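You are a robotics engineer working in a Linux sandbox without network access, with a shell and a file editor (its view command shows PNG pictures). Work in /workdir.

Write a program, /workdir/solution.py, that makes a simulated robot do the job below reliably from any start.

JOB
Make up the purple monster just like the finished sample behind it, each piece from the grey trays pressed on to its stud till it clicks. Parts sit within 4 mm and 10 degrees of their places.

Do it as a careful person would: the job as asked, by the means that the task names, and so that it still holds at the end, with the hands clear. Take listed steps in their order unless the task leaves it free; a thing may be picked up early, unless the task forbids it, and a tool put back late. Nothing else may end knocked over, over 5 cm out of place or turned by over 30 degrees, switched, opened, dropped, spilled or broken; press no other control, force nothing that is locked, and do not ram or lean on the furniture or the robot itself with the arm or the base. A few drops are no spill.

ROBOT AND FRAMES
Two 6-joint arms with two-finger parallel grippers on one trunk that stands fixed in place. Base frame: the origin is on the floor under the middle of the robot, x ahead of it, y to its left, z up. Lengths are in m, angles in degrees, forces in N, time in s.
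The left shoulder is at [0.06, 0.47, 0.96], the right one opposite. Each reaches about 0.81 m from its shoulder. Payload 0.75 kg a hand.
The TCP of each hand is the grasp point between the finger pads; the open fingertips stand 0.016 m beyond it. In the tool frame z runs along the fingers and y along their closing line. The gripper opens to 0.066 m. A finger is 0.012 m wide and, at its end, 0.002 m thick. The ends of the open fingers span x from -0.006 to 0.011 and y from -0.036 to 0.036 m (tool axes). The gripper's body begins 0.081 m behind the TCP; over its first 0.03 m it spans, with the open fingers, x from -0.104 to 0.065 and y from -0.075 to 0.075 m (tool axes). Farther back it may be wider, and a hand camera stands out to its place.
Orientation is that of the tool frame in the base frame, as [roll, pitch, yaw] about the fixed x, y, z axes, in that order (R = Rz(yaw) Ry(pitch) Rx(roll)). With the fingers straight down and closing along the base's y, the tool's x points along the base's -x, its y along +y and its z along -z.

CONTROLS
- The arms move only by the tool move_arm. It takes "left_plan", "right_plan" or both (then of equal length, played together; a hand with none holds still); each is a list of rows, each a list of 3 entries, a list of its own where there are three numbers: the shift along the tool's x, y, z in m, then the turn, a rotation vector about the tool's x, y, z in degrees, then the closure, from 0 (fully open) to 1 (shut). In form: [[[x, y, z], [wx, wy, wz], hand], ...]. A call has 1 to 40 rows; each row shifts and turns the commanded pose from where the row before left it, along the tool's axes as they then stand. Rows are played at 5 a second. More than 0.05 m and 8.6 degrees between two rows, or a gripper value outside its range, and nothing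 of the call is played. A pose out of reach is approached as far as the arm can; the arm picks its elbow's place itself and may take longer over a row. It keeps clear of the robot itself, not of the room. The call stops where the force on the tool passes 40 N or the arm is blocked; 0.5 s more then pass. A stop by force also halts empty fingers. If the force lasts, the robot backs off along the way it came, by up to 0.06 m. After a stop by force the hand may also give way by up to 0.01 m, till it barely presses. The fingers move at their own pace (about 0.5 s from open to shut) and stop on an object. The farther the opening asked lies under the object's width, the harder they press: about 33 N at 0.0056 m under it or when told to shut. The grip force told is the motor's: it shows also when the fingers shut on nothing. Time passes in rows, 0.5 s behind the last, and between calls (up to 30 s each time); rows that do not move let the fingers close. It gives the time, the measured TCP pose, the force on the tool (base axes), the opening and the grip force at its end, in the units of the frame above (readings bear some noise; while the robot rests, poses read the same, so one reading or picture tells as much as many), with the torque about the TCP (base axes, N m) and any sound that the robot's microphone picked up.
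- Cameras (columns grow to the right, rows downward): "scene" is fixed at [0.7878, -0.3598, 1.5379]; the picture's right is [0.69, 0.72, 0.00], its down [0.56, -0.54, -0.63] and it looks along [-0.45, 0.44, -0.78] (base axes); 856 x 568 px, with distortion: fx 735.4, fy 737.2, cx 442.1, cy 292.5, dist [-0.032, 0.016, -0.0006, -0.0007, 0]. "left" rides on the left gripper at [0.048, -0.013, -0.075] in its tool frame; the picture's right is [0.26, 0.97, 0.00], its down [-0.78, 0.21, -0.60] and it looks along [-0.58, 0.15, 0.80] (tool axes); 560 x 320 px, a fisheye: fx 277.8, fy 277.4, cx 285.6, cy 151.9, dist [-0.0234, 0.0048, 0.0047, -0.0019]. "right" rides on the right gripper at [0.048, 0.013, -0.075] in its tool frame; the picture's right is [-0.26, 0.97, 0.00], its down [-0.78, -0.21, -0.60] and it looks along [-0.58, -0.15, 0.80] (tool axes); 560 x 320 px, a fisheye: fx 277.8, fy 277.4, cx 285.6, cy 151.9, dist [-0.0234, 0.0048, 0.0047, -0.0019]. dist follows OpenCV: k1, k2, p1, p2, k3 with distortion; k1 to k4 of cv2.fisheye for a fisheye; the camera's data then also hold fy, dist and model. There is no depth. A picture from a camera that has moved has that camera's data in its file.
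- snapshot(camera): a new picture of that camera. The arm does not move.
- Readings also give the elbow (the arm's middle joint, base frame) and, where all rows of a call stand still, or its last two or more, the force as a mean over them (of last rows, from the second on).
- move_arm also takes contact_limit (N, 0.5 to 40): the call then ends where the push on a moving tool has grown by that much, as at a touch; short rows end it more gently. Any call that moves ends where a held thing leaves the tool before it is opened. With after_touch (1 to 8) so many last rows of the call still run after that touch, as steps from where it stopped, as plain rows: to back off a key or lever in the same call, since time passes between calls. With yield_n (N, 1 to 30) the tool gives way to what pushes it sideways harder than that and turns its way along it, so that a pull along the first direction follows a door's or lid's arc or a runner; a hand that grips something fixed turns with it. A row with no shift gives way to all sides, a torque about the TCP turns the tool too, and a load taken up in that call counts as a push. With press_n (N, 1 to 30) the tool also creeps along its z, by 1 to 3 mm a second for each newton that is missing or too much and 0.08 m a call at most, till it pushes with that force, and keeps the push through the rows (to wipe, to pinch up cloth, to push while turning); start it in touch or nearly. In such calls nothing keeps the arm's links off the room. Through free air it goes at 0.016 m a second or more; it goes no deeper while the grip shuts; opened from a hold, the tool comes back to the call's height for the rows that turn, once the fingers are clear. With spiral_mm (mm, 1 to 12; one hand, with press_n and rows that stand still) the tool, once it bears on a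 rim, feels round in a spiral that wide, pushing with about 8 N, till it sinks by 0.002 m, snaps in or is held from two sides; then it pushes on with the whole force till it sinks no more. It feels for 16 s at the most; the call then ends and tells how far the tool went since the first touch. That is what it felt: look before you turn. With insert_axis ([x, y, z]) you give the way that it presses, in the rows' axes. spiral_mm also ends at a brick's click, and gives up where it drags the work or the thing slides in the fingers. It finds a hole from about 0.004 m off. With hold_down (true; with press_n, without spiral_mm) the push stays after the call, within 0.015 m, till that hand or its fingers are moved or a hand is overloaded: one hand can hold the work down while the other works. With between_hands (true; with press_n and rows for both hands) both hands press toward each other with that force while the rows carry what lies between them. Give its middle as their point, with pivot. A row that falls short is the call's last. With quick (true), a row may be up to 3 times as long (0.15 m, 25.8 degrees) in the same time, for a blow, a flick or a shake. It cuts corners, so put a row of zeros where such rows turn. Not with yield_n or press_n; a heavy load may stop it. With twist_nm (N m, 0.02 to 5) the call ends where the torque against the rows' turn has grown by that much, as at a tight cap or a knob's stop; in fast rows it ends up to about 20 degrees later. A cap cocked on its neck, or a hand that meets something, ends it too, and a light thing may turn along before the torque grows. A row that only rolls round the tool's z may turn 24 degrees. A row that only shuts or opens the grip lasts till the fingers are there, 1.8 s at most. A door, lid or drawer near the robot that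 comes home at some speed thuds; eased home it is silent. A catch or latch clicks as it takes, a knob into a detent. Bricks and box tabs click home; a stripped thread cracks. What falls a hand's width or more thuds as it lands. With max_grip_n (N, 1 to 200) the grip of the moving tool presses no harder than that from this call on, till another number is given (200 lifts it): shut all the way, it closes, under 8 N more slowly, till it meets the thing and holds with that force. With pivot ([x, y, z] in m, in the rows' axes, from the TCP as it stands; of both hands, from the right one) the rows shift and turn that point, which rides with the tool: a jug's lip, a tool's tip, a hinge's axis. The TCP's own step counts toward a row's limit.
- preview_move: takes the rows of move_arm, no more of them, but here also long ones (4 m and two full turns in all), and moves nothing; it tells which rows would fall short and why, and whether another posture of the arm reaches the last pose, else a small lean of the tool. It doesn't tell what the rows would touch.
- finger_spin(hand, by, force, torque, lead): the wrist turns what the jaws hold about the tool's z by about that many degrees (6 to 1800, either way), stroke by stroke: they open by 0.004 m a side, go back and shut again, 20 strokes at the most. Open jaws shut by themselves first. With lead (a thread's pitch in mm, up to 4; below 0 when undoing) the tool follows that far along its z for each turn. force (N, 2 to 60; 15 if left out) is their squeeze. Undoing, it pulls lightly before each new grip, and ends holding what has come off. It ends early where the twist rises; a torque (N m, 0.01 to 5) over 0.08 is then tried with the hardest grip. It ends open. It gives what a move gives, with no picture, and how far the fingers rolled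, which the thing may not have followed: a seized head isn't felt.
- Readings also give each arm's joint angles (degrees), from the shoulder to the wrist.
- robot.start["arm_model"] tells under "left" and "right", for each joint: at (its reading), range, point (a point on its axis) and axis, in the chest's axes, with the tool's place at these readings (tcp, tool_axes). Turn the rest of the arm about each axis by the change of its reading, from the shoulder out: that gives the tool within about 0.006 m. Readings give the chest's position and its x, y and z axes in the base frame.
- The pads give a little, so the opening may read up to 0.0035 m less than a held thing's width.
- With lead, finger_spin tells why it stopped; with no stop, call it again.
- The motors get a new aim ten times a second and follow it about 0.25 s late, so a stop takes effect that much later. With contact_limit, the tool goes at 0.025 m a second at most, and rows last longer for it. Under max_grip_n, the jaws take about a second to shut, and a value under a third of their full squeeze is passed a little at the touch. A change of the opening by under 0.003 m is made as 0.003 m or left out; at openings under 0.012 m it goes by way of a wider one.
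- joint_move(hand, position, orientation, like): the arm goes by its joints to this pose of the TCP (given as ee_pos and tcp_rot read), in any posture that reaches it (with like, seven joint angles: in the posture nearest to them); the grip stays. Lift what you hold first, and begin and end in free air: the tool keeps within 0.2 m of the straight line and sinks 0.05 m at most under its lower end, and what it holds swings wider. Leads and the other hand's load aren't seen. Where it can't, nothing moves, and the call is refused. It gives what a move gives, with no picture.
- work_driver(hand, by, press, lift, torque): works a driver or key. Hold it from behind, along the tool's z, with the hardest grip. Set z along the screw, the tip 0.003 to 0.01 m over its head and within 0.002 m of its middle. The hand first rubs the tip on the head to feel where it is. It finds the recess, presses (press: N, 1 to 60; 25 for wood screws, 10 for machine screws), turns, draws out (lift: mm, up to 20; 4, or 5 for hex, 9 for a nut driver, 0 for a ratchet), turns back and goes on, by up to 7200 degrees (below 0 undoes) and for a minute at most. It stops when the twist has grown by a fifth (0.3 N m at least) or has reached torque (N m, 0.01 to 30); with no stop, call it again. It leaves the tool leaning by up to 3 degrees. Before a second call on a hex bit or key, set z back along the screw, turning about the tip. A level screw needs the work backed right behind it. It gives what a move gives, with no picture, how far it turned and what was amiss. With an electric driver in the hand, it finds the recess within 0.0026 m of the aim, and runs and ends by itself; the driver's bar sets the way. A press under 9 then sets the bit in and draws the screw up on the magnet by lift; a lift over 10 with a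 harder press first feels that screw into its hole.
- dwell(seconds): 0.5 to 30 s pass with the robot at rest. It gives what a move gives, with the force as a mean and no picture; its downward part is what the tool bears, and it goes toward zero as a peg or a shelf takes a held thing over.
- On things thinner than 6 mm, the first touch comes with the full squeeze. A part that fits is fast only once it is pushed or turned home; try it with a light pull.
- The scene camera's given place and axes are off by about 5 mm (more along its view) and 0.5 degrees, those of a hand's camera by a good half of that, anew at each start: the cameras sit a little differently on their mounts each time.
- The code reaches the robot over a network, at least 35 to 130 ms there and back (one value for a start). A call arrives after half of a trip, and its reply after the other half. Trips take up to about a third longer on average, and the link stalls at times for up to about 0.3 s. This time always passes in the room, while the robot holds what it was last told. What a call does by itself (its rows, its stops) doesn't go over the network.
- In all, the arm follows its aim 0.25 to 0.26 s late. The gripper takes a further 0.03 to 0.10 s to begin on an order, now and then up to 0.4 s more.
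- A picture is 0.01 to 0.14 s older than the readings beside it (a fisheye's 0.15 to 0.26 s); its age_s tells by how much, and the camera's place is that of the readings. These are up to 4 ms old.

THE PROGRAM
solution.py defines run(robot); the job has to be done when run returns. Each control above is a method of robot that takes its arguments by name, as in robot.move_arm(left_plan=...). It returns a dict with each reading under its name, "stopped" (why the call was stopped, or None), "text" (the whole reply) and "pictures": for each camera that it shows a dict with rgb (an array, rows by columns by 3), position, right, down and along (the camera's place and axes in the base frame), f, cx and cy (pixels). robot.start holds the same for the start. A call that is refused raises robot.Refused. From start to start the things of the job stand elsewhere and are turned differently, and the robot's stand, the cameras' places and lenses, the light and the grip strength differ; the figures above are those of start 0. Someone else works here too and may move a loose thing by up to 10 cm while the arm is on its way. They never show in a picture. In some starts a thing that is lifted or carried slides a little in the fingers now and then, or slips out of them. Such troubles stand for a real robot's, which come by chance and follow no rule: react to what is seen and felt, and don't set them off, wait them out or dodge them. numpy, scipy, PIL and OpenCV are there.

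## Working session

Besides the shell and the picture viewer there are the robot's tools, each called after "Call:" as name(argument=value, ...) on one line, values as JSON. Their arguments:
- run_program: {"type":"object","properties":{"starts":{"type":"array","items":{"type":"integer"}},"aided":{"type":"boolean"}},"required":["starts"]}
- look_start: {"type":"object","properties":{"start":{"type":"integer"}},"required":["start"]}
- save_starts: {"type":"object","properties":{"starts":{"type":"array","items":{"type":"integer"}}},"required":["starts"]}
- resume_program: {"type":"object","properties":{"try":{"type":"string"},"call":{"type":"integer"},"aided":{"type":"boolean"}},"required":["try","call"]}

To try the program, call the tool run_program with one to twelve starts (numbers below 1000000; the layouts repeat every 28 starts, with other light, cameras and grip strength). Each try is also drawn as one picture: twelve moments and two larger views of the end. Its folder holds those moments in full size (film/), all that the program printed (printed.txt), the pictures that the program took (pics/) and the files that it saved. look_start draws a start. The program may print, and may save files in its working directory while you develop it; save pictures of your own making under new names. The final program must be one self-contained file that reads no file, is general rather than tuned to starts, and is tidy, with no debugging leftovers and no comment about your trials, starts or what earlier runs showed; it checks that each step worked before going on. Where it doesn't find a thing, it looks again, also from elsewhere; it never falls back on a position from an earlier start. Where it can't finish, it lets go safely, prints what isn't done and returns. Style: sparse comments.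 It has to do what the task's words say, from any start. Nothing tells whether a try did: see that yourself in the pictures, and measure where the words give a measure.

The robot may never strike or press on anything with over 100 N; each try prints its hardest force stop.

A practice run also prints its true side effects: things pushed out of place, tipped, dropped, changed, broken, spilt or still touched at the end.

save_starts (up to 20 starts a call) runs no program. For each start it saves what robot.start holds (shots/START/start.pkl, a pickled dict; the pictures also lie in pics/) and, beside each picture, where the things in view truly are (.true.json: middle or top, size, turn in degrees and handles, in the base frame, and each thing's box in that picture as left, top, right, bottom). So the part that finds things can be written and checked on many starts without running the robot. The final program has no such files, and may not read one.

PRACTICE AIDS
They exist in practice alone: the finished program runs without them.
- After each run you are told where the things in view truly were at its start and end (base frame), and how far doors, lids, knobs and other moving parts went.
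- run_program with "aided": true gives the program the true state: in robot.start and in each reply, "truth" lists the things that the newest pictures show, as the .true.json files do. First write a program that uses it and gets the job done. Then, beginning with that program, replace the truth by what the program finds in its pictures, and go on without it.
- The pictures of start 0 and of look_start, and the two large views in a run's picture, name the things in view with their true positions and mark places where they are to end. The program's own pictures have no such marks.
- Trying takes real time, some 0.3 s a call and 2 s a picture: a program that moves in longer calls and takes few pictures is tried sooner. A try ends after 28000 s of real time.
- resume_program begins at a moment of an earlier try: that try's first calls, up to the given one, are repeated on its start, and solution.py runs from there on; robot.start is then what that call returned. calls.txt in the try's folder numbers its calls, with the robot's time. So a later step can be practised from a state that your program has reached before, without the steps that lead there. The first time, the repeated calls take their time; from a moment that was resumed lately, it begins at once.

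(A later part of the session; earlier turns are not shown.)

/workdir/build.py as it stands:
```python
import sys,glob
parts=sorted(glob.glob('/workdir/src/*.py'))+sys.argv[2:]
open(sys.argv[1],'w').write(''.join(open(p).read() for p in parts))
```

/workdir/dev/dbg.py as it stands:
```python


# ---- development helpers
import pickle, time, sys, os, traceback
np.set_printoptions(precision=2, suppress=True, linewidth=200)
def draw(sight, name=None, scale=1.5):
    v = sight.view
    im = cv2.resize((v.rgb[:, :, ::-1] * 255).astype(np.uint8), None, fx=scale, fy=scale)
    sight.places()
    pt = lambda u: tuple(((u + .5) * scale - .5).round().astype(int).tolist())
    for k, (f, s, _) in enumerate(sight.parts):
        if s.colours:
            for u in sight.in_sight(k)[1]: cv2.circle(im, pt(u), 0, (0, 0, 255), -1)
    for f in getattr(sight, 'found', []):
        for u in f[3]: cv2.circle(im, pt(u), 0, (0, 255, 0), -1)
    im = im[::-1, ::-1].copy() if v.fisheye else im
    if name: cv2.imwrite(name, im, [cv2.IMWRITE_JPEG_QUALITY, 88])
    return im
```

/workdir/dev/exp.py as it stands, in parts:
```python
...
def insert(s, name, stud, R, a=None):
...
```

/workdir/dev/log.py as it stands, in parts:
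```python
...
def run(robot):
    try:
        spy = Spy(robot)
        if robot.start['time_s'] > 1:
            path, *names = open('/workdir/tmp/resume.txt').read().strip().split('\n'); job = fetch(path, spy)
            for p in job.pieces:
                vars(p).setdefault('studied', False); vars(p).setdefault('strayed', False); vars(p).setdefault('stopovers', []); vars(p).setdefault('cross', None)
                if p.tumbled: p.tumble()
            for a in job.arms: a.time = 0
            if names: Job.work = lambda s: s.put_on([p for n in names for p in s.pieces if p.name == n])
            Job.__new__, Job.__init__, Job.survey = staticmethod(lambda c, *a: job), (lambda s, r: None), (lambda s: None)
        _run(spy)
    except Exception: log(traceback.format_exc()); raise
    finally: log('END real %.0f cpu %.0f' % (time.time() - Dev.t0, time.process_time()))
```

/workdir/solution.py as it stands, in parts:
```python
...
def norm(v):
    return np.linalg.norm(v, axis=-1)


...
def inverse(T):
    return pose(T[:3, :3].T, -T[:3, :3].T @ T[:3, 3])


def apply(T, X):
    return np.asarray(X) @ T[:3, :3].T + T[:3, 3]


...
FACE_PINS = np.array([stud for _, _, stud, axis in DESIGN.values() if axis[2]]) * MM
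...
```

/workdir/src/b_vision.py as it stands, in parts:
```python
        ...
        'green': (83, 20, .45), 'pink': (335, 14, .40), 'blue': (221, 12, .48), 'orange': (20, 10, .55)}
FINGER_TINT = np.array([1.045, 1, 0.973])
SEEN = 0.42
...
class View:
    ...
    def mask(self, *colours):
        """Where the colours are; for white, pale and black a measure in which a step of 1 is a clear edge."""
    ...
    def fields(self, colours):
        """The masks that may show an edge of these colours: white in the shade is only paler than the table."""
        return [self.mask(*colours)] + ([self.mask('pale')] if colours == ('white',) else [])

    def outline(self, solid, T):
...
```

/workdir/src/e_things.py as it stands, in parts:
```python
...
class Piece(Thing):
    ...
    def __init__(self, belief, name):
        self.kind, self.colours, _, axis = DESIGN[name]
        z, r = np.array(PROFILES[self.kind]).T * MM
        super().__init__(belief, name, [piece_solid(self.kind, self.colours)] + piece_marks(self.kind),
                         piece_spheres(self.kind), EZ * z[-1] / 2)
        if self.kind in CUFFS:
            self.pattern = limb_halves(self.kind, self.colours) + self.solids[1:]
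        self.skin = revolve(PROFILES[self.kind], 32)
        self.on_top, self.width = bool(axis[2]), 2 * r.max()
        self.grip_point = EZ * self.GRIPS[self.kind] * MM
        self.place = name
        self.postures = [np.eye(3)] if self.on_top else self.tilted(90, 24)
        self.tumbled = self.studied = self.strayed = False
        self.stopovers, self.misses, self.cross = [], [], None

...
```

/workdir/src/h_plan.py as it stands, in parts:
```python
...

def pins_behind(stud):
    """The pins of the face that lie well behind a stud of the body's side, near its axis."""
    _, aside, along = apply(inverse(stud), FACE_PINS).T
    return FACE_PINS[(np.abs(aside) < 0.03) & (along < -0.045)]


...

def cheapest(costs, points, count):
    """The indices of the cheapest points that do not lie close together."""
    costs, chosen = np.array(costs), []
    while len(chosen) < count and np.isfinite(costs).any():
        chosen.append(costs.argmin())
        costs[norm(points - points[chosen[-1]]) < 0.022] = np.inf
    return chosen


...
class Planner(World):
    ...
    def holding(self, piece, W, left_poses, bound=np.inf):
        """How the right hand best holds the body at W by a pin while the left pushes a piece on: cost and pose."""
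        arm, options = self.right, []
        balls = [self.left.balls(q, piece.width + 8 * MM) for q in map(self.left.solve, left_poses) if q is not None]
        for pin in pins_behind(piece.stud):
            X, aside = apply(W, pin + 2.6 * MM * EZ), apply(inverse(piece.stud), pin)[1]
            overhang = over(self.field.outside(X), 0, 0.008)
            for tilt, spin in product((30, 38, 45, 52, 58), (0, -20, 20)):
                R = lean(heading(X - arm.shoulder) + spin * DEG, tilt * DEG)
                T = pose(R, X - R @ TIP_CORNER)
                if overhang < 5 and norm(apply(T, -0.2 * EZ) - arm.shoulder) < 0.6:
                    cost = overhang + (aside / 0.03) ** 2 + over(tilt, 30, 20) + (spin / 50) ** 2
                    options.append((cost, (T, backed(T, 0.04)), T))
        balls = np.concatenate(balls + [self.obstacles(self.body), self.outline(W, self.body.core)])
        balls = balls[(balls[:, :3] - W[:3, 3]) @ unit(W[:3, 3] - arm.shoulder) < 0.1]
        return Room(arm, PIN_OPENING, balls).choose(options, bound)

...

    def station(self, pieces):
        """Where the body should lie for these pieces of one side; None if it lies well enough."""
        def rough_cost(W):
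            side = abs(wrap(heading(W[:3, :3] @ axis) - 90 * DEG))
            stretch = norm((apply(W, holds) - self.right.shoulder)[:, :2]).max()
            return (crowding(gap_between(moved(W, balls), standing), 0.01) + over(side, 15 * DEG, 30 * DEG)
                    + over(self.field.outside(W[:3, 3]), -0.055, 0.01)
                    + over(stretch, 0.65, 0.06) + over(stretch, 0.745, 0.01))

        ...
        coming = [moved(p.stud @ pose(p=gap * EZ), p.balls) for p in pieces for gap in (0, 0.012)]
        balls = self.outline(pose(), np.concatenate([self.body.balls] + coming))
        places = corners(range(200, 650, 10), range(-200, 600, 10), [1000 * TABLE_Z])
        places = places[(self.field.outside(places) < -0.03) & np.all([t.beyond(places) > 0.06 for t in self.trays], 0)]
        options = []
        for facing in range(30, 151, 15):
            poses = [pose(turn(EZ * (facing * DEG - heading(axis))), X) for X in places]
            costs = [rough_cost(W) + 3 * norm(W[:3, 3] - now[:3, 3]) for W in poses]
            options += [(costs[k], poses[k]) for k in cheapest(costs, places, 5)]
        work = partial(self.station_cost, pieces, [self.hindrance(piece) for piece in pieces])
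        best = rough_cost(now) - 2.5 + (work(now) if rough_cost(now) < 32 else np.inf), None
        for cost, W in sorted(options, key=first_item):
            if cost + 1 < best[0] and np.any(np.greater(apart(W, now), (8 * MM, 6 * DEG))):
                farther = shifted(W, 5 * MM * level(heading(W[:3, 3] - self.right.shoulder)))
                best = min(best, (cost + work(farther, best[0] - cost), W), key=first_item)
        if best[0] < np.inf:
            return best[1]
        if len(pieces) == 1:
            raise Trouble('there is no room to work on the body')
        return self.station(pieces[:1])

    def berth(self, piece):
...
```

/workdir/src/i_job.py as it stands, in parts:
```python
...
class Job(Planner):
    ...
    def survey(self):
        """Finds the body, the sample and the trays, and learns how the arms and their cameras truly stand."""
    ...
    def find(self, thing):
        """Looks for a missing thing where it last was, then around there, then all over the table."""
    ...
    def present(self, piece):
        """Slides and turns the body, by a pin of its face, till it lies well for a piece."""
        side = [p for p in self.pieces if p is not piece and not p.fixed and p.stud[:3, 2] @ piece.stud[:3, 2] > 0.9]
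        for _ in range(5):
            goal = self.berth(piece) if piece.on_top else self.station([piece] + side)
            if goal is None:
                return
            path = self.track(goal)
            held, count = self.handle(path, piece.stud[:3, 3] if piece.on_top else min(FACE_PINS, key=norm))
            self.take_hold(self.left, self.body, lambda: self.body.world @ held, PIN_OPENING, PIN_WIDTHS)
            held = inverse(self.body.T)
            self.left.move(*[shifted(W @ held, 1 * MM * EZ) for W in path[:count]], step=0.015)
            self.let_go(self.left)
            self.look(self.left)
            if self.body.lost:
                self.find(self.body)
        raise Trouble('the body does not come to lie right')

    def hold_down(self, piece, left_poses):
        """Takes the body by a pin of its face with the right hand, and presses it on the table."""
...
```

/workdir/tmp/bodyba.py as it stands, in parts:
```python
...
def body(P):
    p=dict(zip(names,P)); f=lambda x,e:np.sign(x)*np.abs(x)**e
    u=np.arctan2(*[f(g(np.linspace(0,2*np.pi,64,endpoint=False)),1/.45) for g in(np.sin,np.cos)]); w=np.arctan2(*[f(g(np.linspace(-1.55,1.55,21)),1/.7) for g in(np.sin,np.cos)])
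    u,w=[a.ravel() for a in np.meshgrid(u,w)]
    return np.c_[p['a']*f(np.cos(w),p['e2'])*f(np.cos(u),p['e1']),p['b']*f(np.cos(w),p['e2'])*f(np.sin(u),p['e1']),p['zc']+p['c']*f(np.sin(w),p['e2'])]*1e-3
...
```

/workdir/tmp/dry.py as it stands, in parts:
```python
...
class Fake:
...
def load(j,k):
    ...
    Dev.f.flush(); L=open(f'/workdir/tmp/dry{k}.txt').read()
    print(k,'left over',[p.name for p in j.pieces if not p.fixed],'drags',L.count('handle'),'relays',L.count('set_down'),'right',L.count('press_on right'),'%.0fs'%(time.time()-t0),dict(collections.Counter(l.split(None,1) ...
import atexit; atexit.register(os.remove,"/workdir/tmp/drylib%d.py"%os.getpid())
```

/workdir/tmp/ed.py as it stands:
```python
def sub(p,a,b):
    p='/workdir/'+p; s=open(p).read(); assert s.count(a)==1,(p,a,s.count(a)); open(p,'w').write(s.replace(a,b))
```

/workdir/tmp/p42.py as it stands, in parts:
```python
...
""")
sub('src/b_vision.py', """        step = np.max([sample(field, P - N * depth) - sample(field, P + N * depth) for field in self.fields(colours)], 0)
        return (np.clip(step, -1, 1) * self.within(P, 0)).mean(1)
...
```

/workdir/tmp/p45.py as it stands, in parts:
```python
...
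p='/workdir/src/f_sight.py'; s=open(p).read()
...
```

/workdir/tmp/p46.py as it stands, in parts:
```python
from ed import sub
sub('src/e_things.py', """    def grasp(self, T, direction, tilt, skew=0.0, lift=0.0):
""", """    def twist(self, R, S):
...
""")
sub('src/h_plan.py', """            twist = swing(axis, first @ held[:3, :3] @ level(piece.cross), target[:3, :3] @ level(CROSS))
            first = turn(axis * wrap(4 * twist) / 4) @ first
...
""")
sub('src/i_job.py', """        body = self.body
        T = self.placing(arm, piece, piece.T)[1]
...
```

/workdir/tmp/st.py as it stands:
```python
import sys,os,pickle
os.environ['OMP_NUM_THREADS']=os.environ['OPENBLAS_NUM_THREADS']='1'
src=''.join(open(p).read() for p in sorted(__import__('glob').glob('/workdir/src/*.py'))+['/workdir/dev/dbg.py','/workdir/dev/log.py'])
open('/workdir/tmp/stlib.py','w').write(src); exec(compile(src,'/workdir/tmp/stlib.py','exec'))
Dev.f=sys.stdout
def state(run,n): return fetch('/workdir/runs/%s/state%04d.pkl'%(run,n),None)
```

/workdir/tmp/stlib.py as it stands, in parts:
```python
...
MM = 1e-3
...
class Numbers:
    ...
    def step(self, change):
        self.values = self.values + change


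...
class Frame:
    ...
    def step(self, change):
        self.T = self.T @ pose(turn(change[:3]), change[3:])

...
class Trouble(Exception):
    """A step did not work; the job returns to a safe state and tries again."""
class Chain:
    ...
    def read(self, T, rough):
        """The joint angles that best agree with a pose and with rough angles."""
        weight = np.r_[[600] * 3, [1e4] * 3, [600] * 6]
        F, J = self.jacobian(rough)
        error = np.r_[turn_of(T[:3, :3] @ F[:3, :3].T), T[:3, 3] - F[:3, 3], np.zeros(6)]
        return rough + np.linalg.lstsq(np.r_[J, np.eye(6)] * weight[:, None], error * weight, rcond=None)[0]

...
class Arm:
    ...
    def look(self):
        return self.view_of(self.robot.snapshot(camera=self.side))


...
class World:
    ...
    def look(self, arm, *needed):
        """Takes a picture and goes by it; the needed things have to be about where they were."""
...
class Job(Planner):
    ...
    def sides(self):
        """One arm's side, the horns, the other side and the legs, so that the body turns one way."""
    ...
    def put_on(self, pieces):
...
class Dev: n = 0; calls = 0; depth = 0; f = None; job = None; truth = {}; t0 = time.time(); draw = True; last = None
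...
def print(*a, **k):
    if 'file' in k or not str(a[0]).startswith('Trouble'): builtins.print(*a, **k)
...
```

```bash
cd /workdir && python - <<'EOF'
import sys; sys.path.insert(0,'tmp')
from ed import sub
sub('src/b_vision.py','''        """The masks that may show an edge of these colours: white in the shade is only paler than the table."""
        return [self.mask(*colours)] + ([self.mask('pale')] if colours == ('white',) else [])
''','''        """The masks that may show an edge of these colours."""
        return [self.mask(*colours)] + [self.mask(other) for other in ALSO_SEEN_AS.get(colours[0], [])]
''')
sub('src/b_vision.py','''FINGER_TINT =''','''# White in the shade is only paler than the table, and a finger is darker than even a tray.
ALSO_SEEN_AS = {'white': ['pale'], 'dark': ['black']}
FINGER_TINT =''')
sub('src/h_plan.py','''def cheapest(costs, points, count):
    """The indices of the cheapest points that do not lie close together."""''','''def cheapest(costs, points, count, spacing=0.022):
    """The indices of the cheapest points that do not lie close together."""''')
sub('src/h_plan.py','''points[chosen[-1]]) < 0.022] = np.inf''','''points[chosen[-1]]) < spacing] = np.inf''')
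sub('src/h_plan.py','''    def station(self, pieces):''','''    def station(self, pieces, thorough=False):''')
sub('src/h_plan.py','''            options += [(costs[k], poses[k]) for k in cheapest(costs, places, 5)]
''','''            chosen = cheapest(costs, places, 40, 1 * MM) if thorough else cheapest(costs, places, 5)
            options += [(costs[k], poses[k]) for k in chosen]
''')
sub('src/h_plan.py','''        if len(pieces) == 1:
            raise Trouble('there is no room to work on the body')
        return self.station(pieces[:1])
''','''        if thorough:
            raise Trouble('there is no room to work on the body')
        return self.station(pieces[:1], len(pieces) == 1)
''')
EOF
grep -n "'white'" src/*.py | grep -v DESIGN | head -20; cd tmp; cat > r141b.py <<'EOF'
from st import *
j=state('053_start141',26); p=[p for p in j.pieces if p.name=='red-handed arm'][0]
j.station([p])
st=pickle.load(open('/workdir/shots/1/start.pkl','rb')); print(st['arm_model']['right']['range'])
EOF
python r141b.py
cat > dry6.py <<'EOF'
# far layouts with random arm errors; side pieces only
from dry import *
import io,contextlib,collections
for seed in map(int,sys.argv[1:]):
    k=seed%28; rng=np.random.default_rng(seed); t0=time.time()
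    Dev.f=open(f'/workdir/tmp/dryF{seed}.txt','w'); Dev.calls=0; j=Job(Fake(k)); load(j,k); j.survey=lambda:None; j.inspect=lambda:[]
    for m in (j.right.base,j.right.bend,j.left.base,j.left.bend): m.step(rng.normal(size=len(m.index))*np.sqrt(np.diag(j.belief.P)[m.index])*float(os.environ.get('K',1)))
    for a in j.arms: a.bend.values[6:]*=0.8
    S=j.sides()
    if rng.random()<.5: S=S[4:6]+S[2:4]+S[:2]+S[6:]
    with contextlib.redirect_stdout(io.StringIO()): j.put_on(S)
    Dev.f.flush(); L=open(f'/workdir/tmp/dryF{seed}.txt').read()
    print(seed,k,[p.name for p in S if not p.fixed] or '','d%d thorough %d %.0fs'%(L.count('handle'),L.count('] True\n'),time.time()-t0),dict(collections.Counter(l.split(None,1)[1].strip()[8:50] for l in L.splitlines() if 'TROUBLE' in l or 'Traceback' in l)) or '',flush=True)
EOF
(timeout 280 python dry6.py 29 57 85 113 141 169 > m0.txt 2>&1 & timeout 280 python dry6.py 197 225 35 63 40 53 > m1.txt 2>&1; wait; cat m0.txt m1.txt)
```

```text
src/a_geometry.py:213:    'big eye': ('big eye', ('white',), (0, 40.8, 45), EZ),
src/a_geometry.py:214:    'first small eye': ('small eye', ('white',), (-34.1, 29.6, 44.6), EZ),
src/a_geometry.py:215:    'second small eye': ('small eye', ('white',), (34.1, 29.6, 44.6), EZ),
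src/a_geometry.py:258:    marks = [turned([(RING[0], RING[1]), (RING[0] + 0.6, RING[1])], ['white'], noise=0.6, facing=-EZ)]
src/b_vision.py:9:ALSO_SEEN_AS = {'white': ['pale'], 'dark': ['black']}
src/b_vision.py:83:            elif colours[0] == 'white':
src/b_vision.py:136:            if colours[0] not in ('white', 'black', 'grey', 'dark'):
src/f_sight.py:192:            if colours[0] in ('white', 'black'):
src/f_sight.py:193:                box = np.ones((int((0.04 if colours[0] == 'white' else 0.014) / thing.cell),) * 2, np.uint8)
  26 station [red-handed arm]
  26  station [red-handed arm] True
  26   -> <390 240 750 h30 t0> 0.8s
  26  -> <390 240 750 h30 t0> 1.6s
[[-175.0, 175.0], [-104.0, 70.0], [0.0, 0.0], [2.0, 178.0], [-175.0, 175.0], [-105.0, 126.0], [-175.0, 175.0]]
29 1  d10 thorough 1 30s 
57 1  d6 thorough 0 17s 
85 1  d7 thorough 0 18s 
113 1  d8 thorough 1 26s 
141 1  d5 thorough 0 17s 
169 1  d45 thorough 2 93s {'the body does not come to lie right': 7}
197 1  d6 thorough 0 18s 
225 1  d8 thorough 1 21s 
35 7  d5 thorough 0 20s 
63 7  d4 thorough 0 22s 
40 12  d5 thorough 0 22s 
53 25  d4 thorough 0 27s 
```

```bash
cd /workdir/tmp && grep -v 'take_hold\|arrive\|in hand\|route\|pick\|withdraw' dryF169.txt | cut -c1-150 | awk '/TROUBLE/{n++} n<1' | tail -n 42
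```

```text
  34 advance second ear False
  34  present second ear
  34   station [second ear]
  34    -> <420 220 750 h90 t0> 0.6s
  34   handle [<407 238 750 h24 t0> <413 247 750 h24 t0> <420 256 750 h24 t0> <426 265 750 h24 t0>] [0.    0.006 0.045]
  34    -> [<1 2 63 h-80 t0> 22] 0.3s
  45   station [second ear]
  45   -> [left [-0.157 0.349 0 0] False] 0.6s
  52  set_down left second ear
  59 advance second ear False
  59  present second ear
  59   station [second ear]
  59   -> [left [-0.785 0 0 0] True] 0.0s
  66  press_on left second ear
  67   hold_down second ear [<384 294 778 h90 t0> <384 314 828 h90 t0>]
  76   push at <384 303 778 h90 t0> [ 30.  26. 118.  -1.  40. 118.] 
  82 advance first horn False
  82  present first horn
  82   station [first horn second horn]
  82    -> <400 220 750 h-45 t0> 1.0s
  82   handle [<421 229 750 h90 t0> <422 238 750 h90 t0> <423 247 750 h90 t0> <424 255 750 h90 t0>] [0.    0.006 0.045]
  82    -> [<2 3 63 h-60 t0> 45] 0.4s
  93   station [first horn second horn]
  93    station [first horn] False
  93     -> <410 240 750 h-15 t0> 0.6s
  93    -> <410 240 750 h-15 t0> 1.7s
  93   handle [<405 232 750 h-43 t0> <410 240 750 h-43 t0> <410 240 750 h-39 t0> <410 240 750 h-34 t0>] [0.    0.006 0.045]
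  93    -> [<3 6 63 h-0 t0> 8] 0.1s
 103   station [first horn second horn]
 103    -> <400 220 750 h-45 t0> 1.0s
 103   handle [<415 252 750 h-13 t0> <418 261 750 h-13 t0> <421 271 750 h-13 t0> <424 281 750 h-13 t0>] [0.    0.006 0.045]
 103    -> [<3 6 63 h-0 t0> 21] 0.2s
 113   station [first horn second horn]
 113    station [first horn] False
 113     -> <410 240 750 h-15 t0> 0.6s
 113    -> <410 240 750 h-15 t0> 1.7s
 113   handle [<404 228 750 h-43 t0> <408 237 750 h-43 t0> <411 246 750 h-43 t0> <414 255 750 h-43 t0>] [0.    0.006 0.045]
 113    -> [<3 6 63 h-0 t0> 16] 0.1s
 123   station [first horn second horn]
 123    -> <400 220 750 h-45 t0> 0.9s
 123   handle [<409 239 750 h-19 t0> <409 239 750 h-23 t0> <409 239 750 h-27 t0> <409 239 750 h-32 t0>] [0.    0.006 0.045]
 123    -> [<3 6 63 h-0 t0> 9] 0.1s
```

```bash
cd /workdir && python - <<'EOF'
import sys; sys.path.insert(0,'tmp')
from ed import sub
sub('src/i_job.py','''            self.look(self.left)
            if self.body.lost:
                self.find(self.body)
''','''            self.look(self.left)
            if self.body.lost:
                self.find(self.body)
            elif count == len(path):
                side = []
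''')
sub('src/i_job.py','''till it lies well for a piece."""''','''till it lies well for a piece, at best for its whole side."""''')
EOF
awk 'length>120' src/*.py; cd tmp; (timeout 250 python dry6.py 169 253 281 309 337 365 393 421 449 477 505 533 > m0.txt 2>&1 & timeout 250 python dry6.py 561 589 617 645 673 701 729 757 785 813 841 > m1.txt 2>&1; wait; cat m0.txt m1.txt)
```

```text
        """Slides and turns the body, by a pin of its face, till it lies well for a piece, at best for its whole side."""
169 1  d24 thorough 2 42s {'the body does not come to lie right': 3}
253 1  d8 thorough 0 16s 
281 1  d5 thorough 0 14s 
309 1  d9 thorough 3 27s 
337 1  d7 thorough 0 17s 
365 1  d7 thorough 0 18s 
393 1  d6 thorough 0 21s 
421 1  d5 thorough 0 17s 
449 1  d9 thorough 1 24s 
477 1  d7 thorough 0 19s 
561 1  d8 thorough 0 18s 
589 1  d11 thorough 1 23s 
617 1 ['red-handed arm'] d8 thorough 18 104s {'there is no room to work on the body': 16}
645 1  d9 thorough 2 29s 
673 1  d7 thorough 0 19s 
701 1  d7 thorough 3 29s 
729 1  d7 thorough 1 23s 
```

```bash
cd /workdir/tmp && grep -h 'station .*\] True' dryF*.txt | sed 's/^ *[0-9]* *//' | sort | uniq -c; grep -B6 'TROUBLE' dryF169.txt | grep station | sed 's/^ *[0-9]* *//' | sort | uniq -c
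```

```text
      2 station [first ear] True
      3 station [first horn] True
      8 station [red-footed leg] True
     26 station [red-handed arm] True
      2 station [first horn]
      1 station [second horn]
```

```bash
cd /workdir && python - <<'EOF'
import sys; sys.path.insert(0,'tmp')
from ed import sub
sub('src/i_job.py','''        """Slides and turns the body, by a pin of its face, till it lies well for a piece, at best for its whole side."""
''','''        """Slides and turns the body, by a pin of its face, till it lies well for a piece and, at best, its side."""
''')
sub('src/i_job.py','''        for _ in range(5):
            goal = self.berth''','''        for tries in range(6):
            piece.awkward |= tries > 2
            goal = self.berth''')
sub('src/e_things.py','''self.tumbled = self.studied = self.strayed = False''','''self.tumbled = self.studied = self.strayed = self.awkward = False''')
sub('src/h_plan.py','''def pins_behind(stud):
    """The pins of the face that lie well behind a stud of the body's side, near its axis."""
    _, aside, along = apply(inverse(stud), FACE_PINS).T
    return FACE_PINS[(np.abs(aside) < 0.03) & (along < -0.045)]''','''def pins_behind(stud, leeway=0.03):
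    """The pins of the face that lie well behind a stud of the body's side, near its axis."""
    _, aside, along = apply(inverse(stud), FACE_PINS).T
    return FACE_PINS[(np.abs(aside) < leeway) & (along < -0.045)]''')
sub('src/h_plan.py','''        for pin in pins_behind(piece.stud):''','''        for pin in pins_behind(piece.stud, 0.05 if piece.awkward else 0.03):''')
sub('src/h_plan.py','''    def station(self, pieces, thorough=False):
        """Where the body should lie for these pieces of one side; None if it lies well enough."""''','''    def station(self, pieces):
        """Where the body should lie for these pieces of one side; None if it lies well enough."""''')
sub('src/h_plan.py','''1 * MM) if thorough else''','''1 * MM) if pieces[0].awkward else''')
sub('src/h_plan.py','''        if thorough:
            raise Trouble('there is no room to work on the body')
        return self.station(pieces[:1], len(pieces) == 1)
''','''        if len(pieces) == 1:
            if pieces[0].awkward:
                raise Trouble('there is no room to work on the body')
            pieces[0].awkward = True
        return self.station(pieces[:1])
''')
EOF
sed -i "s/vars(p).setdefault('studied', False);/vars(p).setdefault('studied', False); vars(p).setdefault('awkward', False);/" dev/log.py
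cat > dev/wide.py <<'EOF'


_pb = pins_behind
def pins_behind(stud, leeway=0.03):
    a, b = _pb(stud, 0.05), _pb(stud)
    return np.array([p for p in a if norm(b - p).min() > 1e-6]) if len(a) > len(b) else a
def work(self):
    self.survey(); S = [p for p in self.sides() if p.kind in ('arm', 'horn')]
    self.put_on(S)
Job.work = work
EOF
python build.py solution.py dev/dbg.py dev/log.py dev/wide.py; cd tmp; sed -i "s/L.count('\] True\\\\n')/sum(p.awkward for p in S)/" dry6.py; (timeout 400 python dry6.py 169 617 309 701 645 589 869 897 925 953 981 1009 1037 1065 1093 > m0.txt 2>&1 &) 
```

```text
(no output)
```

Call:
run_program(starts=[141,145,147], aided=true)

```text
start 141: the program ran to its end; ended at 528 s after 255 calls; force stops 0; side effects: none; picture: runs/054_start141/film.png
truly, at the start (base frame, m): monster body middle [0.502, 0.247, 0.771], turned 84.0 degrees; monster big eye middle [0.5, -0.081, 0.766], turned -99.0 degrees; monster nose middle [0.508, -0.026, 0.762], turned -99.0 degrees; monster small eye middle [0.446, 0.099, 0.765], turned -99.0 degrees; monster belly button middle [0.438, 0.045, 0.76], turned -99.0 degrees; monster horn middle [0.507, 0.655, 0.765], turned 97.0 degrees; monster ear middle [0.525, 0.087, 0.766], turned -99.0 degrees; monster yellow-handed arm middle [0.453, 0.507, 0.764], turned -79.0 degrees; monster red-footed leg middle [0.423, 0.67, 0.767], turned -79.0 degrees; monster small eye middle [0.43, -0.009, 0.765], turned -99.0 degrees; monster belly button middle [0.422, -0.064, 0.76], turned -99.0 degrees; monster horn middle [0.526, 0.562, 0.765], turned 97.0 degrees; monster ear middle [0.516, 0.028, 0.766], turned -99.0 degrees; monster red-handed arm middle [0.432, 0.615, 0.764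], turned -79.0 degrees; monster yellow-footed leg middle [0.445, 0.562, 0.767], turned -79.0 degrees; face tray middle [0.473, 0.009, 0.755], turned -99.0 degrees
truly, at the end (base frame, m): monster body middle [0.417, 0.221, 0.771], turned -104.0 degrees; monster big eye middle [0.5, -0.081, 0.766], turned -99.0 degrees; monster nose middle [0.508, -0.026, 0.762], turned -99.0 degrees; monster small eye middle [0.446, 0.099, 0.765], turned -99.0 degrees; monster belly button middle [0.438, 0.045, 0.76], turned -99.0 degrees; monster horn middle [0.5, 0.175, 0.771], turned 76.0 degrees; monster ear middle [0.525, 0.087, 0.766], turned -99.0 degrees; monster yellow-handed arm middle [0.422, 0.31, 0.771], turned -14.0 degrees; monster red-footed leg middle [0.423, 0.67, 0.767], turned -79.0 degrees; monster small eye middle [0.43, -0.009, 0.765], turned -99.0 degrees; monster belly button middle [0.422, -0.064, 0.76], turned -99.0 degrees; monster horn middle [0.512, 0.223, 0.771], turned 76.0 degrees; monster ear middle [0.516, 0.028, 0.766], turned -99.0 degrees; monster red-handed arm middle [0.38, 0.139, 0.771], turned 166.0 degrees; monster yellow-footed leg middle [0.445, 0.562, 0.767], turned -79.0 degrees; limb tray middle [0.467, 0.591, 0.755], turned -79.0 degrees
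Not done: red-footed leg, yellow-footed leg, first ear, second ear, blue button, orange button, nose, big eye, first small eye, second small eye

start 145: the program ran to its end; ended at 506 s after 237 calls; force stops 0; side effects: none; picture: runs/054_start145/film.png
truly, at the start (base frame, m): monster body middle [0.533, 0.153, 0.771], turned -152.0 degrees; monster big eye middle [0.533, -0.256, 0.766], turned -86.0 degrees; monster nose middle [0.529, -0.201, 0.762], turned -86.0 degrees; monster small eye middle [0.44, -0.092, 0.765], turned -86.0 degrees; monster belly button middle [0.445, -0.147, 0.76], turned -86.0 degrees; monster horn middle [0.541, 0.57, 0.765], turned 91.0 degrees; monster ear middle [0.52, -0.086, 0.766], turned -86.0 degrees; monster yellow-handed arm middle [0.472, 0.429, 0.764], turned -85.0 degrees; monster red-footed leg middle [0.459, 0.593, 0.767], turned -85.0 degrees; monster small eye middle [0.449, -0.202, 0.765], turned -86.0 degrees; monster belly button middle [0.453, -0.257, 0.76], turned -86.0 degrees; monster horn middle [0.55, 0.476, 0.765], turned 91.0 degrees; monster ear middle [0.525, -0.146, 0.766], turned -86.0 degrees; monster red-handed arm middle [0.462, 0.538, 0.764], turned -85.0 degrees; monster yellow-footed leg middle [0.469, 0.484, 0.767], turned -85.0 degrees; face tray middle [0.487, -0.174, 0.755], turned -86.0 degrees
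truly, at the end (base frame, m): monster body middle [0.456, 0.105, 0.771], turned 70.0 degrees; monster big eye middle [0.533, -0.256, 0.766], turned -86.0 degrees; monster nose middle [0.529, -0.201, 0.762], turned -86.0 degrees; monster small eye middle [0.44, -0.092, 0.765], turned -86.0 degrees; monster belly button middle [0.445, -0.147, 0.76], turned -86.0 degrees; monster horn middle [0.379, 0.161, 0.771], turned 70.0 degrees; monster ear middle [0.52, -0.086, 0.766], turned -86.0 degrees; monster yellow-handed arm middle [0.441, 0.017, 0.771], turned 160.0 degrees; monster red-footed leg middle [0.459, 0.593, 0.767], turned -85.0 degrees; monster small eye middle [0.449, -0.202, 0.765], turned -86.0 degrees; monster belly button middle [0.453, -0.257, 0.76], turned -86.0 degrees; monster horn middle [0.361, 0.114, 0.771], turned -110.0 degrees; monster ear middle [0.525, -0.146, 0.766], turned -86.0 degrees; monster red-handed arm middle [0.502, 0.182, 0.771], turned -20.0 degrees; monster yellow-footed leg middle [0.469, 0.484, 0.767], turned -85.0 degrees; limb tray middle [0.494, 0.511, 0.755], turned -85.0 degrees
Not done: red-footed leg, yellow-footed leg, first ear, second ear, blue button, orange button, nose, big eye, first small eye, second small eye

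start 147: the program ran to its end; ended at 562 s after 252 calls; force stops 0; side effects: none; picture: runs/054_start147/film.png
truly, at the start (base frame, m): monster body middle [0.552, 0.253, 0.771], turned -21.0 degrees; monster big eye middle [0.527, -0.126, 0.766], turned -90.0 degrees; monster nose middle [0.527, -0.071, 0.762], turned -90.0 degrees; monster small eye middle [0.448, 0.044, 0.765], turned -90.0 degrees; monster belly button middle [0.448, -0.011, 0.76], turned -90.0 degrees; monster horn middle [0.531, 0.616, 0.765], turned 79.0 degrees; monster ear middle [0.528, 0.044, 0.766], turned -90.0 degrees; monster yellow-handed arm middle [0.432, 0.493, 0.764], turned -98.0 degrees; monster red-footed leg middle [0.456, 0.656, 0.767], turned -98.0 degrees; monster small eye middle [0.447, -0.066, 0.765], turned -90.0 degrees; monster belly button middle [0.447, -0.121, 0.76], turned -90.0 degrees; monster horn middle [0.518, 0.522, 0.765], turned 79.0 degrees; monster ear middle [0.527, -0.016, 0.766], turned -90.0 degrees; monster red-handed arm middle [0.447, 0.602, 0.764], turned -98.0 degrees; monster yellow-footed leg middle [0.441, 0.547, 0.767], turned -98.0 degrees; face tray middle [0.487, -0.041, 0.755], turned -90.0 degrees
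truly, at the end (base frame, m): monster body middle [0.433, 0.206, 0.771], turned 61.0 degrees; monster big eye middle [0.527, -0.126, 0.766], turned -90.0 degrees; monster nose middle [0.527, -0.071, 0.762], turned -90.0 degrees; monster small eye middle [0.448, 0.044, 0.765], turned -90.0 degrees; monster belly button middle [0.448, -0.011, 0.76], turned -90.0 degrees; monster horn middle [0.365, 0.272, 0.771], turned -119.0 degrees; monster ear middle [0.528, 0.044, 0.766], turned -90.0 degrees; monster yellow-handed arm middle [0.405, 0.121, 0.771], turned 151.0 degrees; monster red-footed leg middle [0.456, 0.656, 0.767], turned -98.0 degrees; monster small eye middle [0.447, -0.066, 0.765], turned -90.0 degrees; monster belly button middle [0.447, -0.121, 0.76], turned -90.0 degrees; monster horn middle [0.341, 0.229, 0.771], turned -119.0 degrees; monster ear middle [0.527, -0.016, 0.766], turned -90.0 degrees; monster red-handed arm middle [0.49, 0.275, 0.771], turned -29.0 degrees; monster yellow-footed leg middle [0.441, 0.547, 0.767], turned -98.0 degrees; limb tray middle [0.472, 0.569, 0.755], turned -98.0 degrees
Not done: red-footed leg, yellow-footed leg, first ear, second ear, blue button, orange button, nose, big eye, first small eye, second small eye
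```

```bash
cd /workdir && python build.py solution.py; cat tmp/m0.txt; for s in 141 145 147; do echo == $s; grep -h 'TROUBLE\|press_on\|held -\|  held [0-9-]\|snap\|shut' runs/054_start$s/log.txt | grep -v look | cut -c1-130; grep -A4 'withdraw' runs/054_start$s/log.txt | grep look | cut -c1-100; done
```

```text
169 1  d18 thorough 3 43s {'the body does not come to lie right': 1}
617 1  d9 thorough 2 76s {'there is no room to work on the body': 4}
309 1  d8 thorough 4 37s 
701 1  d6 thorough 2 29s 
645 1  d8 thorough 2 29s 
589 1  d12 thorough 2 29s 
869 1  d5 thorough 2 28s 
897 1  d11 thorough 2 28s 
925 1  d6 thorough 3 32s 
953 1  d7 thorough 0 19s 
981 1  d6 thorough 0 19s 
1009 1  d9 thorough 1 22s 
== 141
  54  press_on left red-handed arm
  67    held 5.58676034341949 F [ 2.1  2.1 24.2] w 0.0045
  80    pushed [ 0.74 -2.29 -0.25] F [2.5 8.  0. ] [-1.3 -3.6 24.1] snap
 109  press_on left first horn
 119    held 4.658707450879769 F [-0.7 -1.7 19.9] w 0.0045
 134    pushed [-0.81 -0.39 -1.67] F [ 0.6 13.9  6. ] [-3.8 -7.4 23.2] snap
 167  press_on left second horn
 178    held 3.9196421673105064 F [-1.9 -3.5 22. ] w 0.0045
 190    pushed [-1.25 -6.52 -4.  ] F [ 0.7 10.4 -5.8] [ -5.8 -11.1  25.3] snap
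 219  press_on left yellow-handed arm
 230    held 3.0178673878952855 F [ 0.4  0.1 22.4] w 0.0048
 242    pushed [ 0.2  -0.22 -0.12] F [-0.4 12.7  4.2] [-3.  -6.  22.7] snap
  87    look 23 left <448 300 825 h76 t1> tool 1.0 0.3 body 1.6 -1.3 0.2s
 141    look 35 left <419 330 826 h70 t2> tool 0.2 0.1 body 1.9 1.0 0.2s
 197    look 47 left <441 314 826 h90 t1> tool 0.4 0.2 body 3.8 -3.1 0.2s
 249    look 59 left <416 307 825 h76 t0> tool 0.6 0.1 body 0.9 0.8 0.2s
 252  look 60 left <392 230 908 h-35 t0> tool 0.3 0.1 body 1.3 -0.3 0.3s
== 145
  48  press_on left yellow-handed arm
  61    held 2.5656243223803403 F [ 2.2  1.6 20. ] w 0.0047
  75    pushed [-0.03  0.43 -0.63] F [-5.1 16.1  2. ] [-2.9 -6.2 23. ] snap
 104  press_on left first horn
 114    held 3.9445576545146865 F [-1.8 -2.5 21. ] w 0.0047
 124    pushed [-1.34 -0.21 -0.95] F [-2.   9.6  3.6] [-0.3 -3.9 23.1] snap
 141  press_on left second horn
 151    held 4.284956384853884 F [-1.7 -2.6 22. ] w 0.0047
 165    pushed [-0.51 -3.2  -1.39] F [ 3.1 13.  -2.5] [-3.4 -7.2 24.8] snap
 197  press_on left red-handed arm
 207    held 4.427860385042344 F [-1.   0.6 21.9] w 0.0047
 222    pushed [-0.59 -2.47 -0.72] F [-0.4 14.5 -2. ] [-4.3 -5.1 26.1] snap
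  82    look 23 left <453 174 823 h77 t1> tool 0.7 0.1 body 1.7 1.3 0.2s
 131    look 35 left <448 178 830 h76 t1> tool 0.1 0.1 body 0.9 0.1 0.2s
 172    look 44 left <502 163 827 h76 t1> tool 0.4 0.3 body 1.8 -1.9 0.2s
 229    look 56 left <507 184 825 h73 t1> tool 0.4 0.1 body 2.0 -2.3 0.2s
 232  look 57 left <443 124 903 h-42 t0> tool 0.4 0.1 body 0.9 -0.2 0.3s
 234  look 58 left <374 164 851 h1 t0> tool 0.4 0.1 body 0.2 -0.2 0.3s
== 147
  56  press_on left yellow-handed arm
  68    held 4.183292734562811 F [ 3.   4.  21.5] w 0.0046
  83    pushed [ 0.76  1.35 -0.61] F [-1.  14.   4.9] [-3.5 -5.2 22.8] snap
 112  press_on left first horn
 122    held 4.755949907471364 F [-1.8 -2.8 18.2] w 0.0046
 137    pushed [-0.32  4.9  -3.79] F [ 6.8 12.5 -3.7] [-3.1 -6.3 23.2] snap
 155  press_on left second horn
 166    held 3.9135390929946956 F [-4.3 -6.2 20. ] w 0.0046
 181    pushed [-2.07 -0.37 -1.15] F [ 8.5  9.7 -7. ] [-4.1 -6.9 23.1] snap
 213  press_on left red-handed arm
 223    held 4.079174951494964 F [ 0.2  1.  22. ] w 0.0047
 237    pushed [-1.21 -1.8  -1.25] F [13.2  7.9 -6.9] [-1.8 -2.  25.4] snap
  90    look 24 left <457 261 825 h68 t0> tool 0.6 0.1 body 1.5 1.5 0.2s
 144    look 36 left <456 266 823 h61 t0> tool 0.4 0.1 body 3.0 2.5 0.2s
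 188    look 45 left <498 242 824 h62 t0> tool 0.6 0.3 body 2.1 -0.7 0.2s
 244    look 58 left <494 272 826 h65 t1> tool 0.4 0.3 body 2.9 -2.4 0.2s
 247  look 59 left <419 214 906 h-35 t0> tool 0.3 0.1 body 0.8 -0.1 0.3s
 249  look 60 left <361 268 853 h13 t0> tool 0.1 0.1 body 0.1 -0.0 0.2s
```

```bash
cd /workdir && pkill -f dry6.py; python build.py solution.py && cp -r src old/src14 && cp solution.py old/solution_055.py && awk 'length>120' solution.py | wc -l && grep -c 'Dev\|pickle\|truth\|open(' solution.py
```

```text
0
0
```

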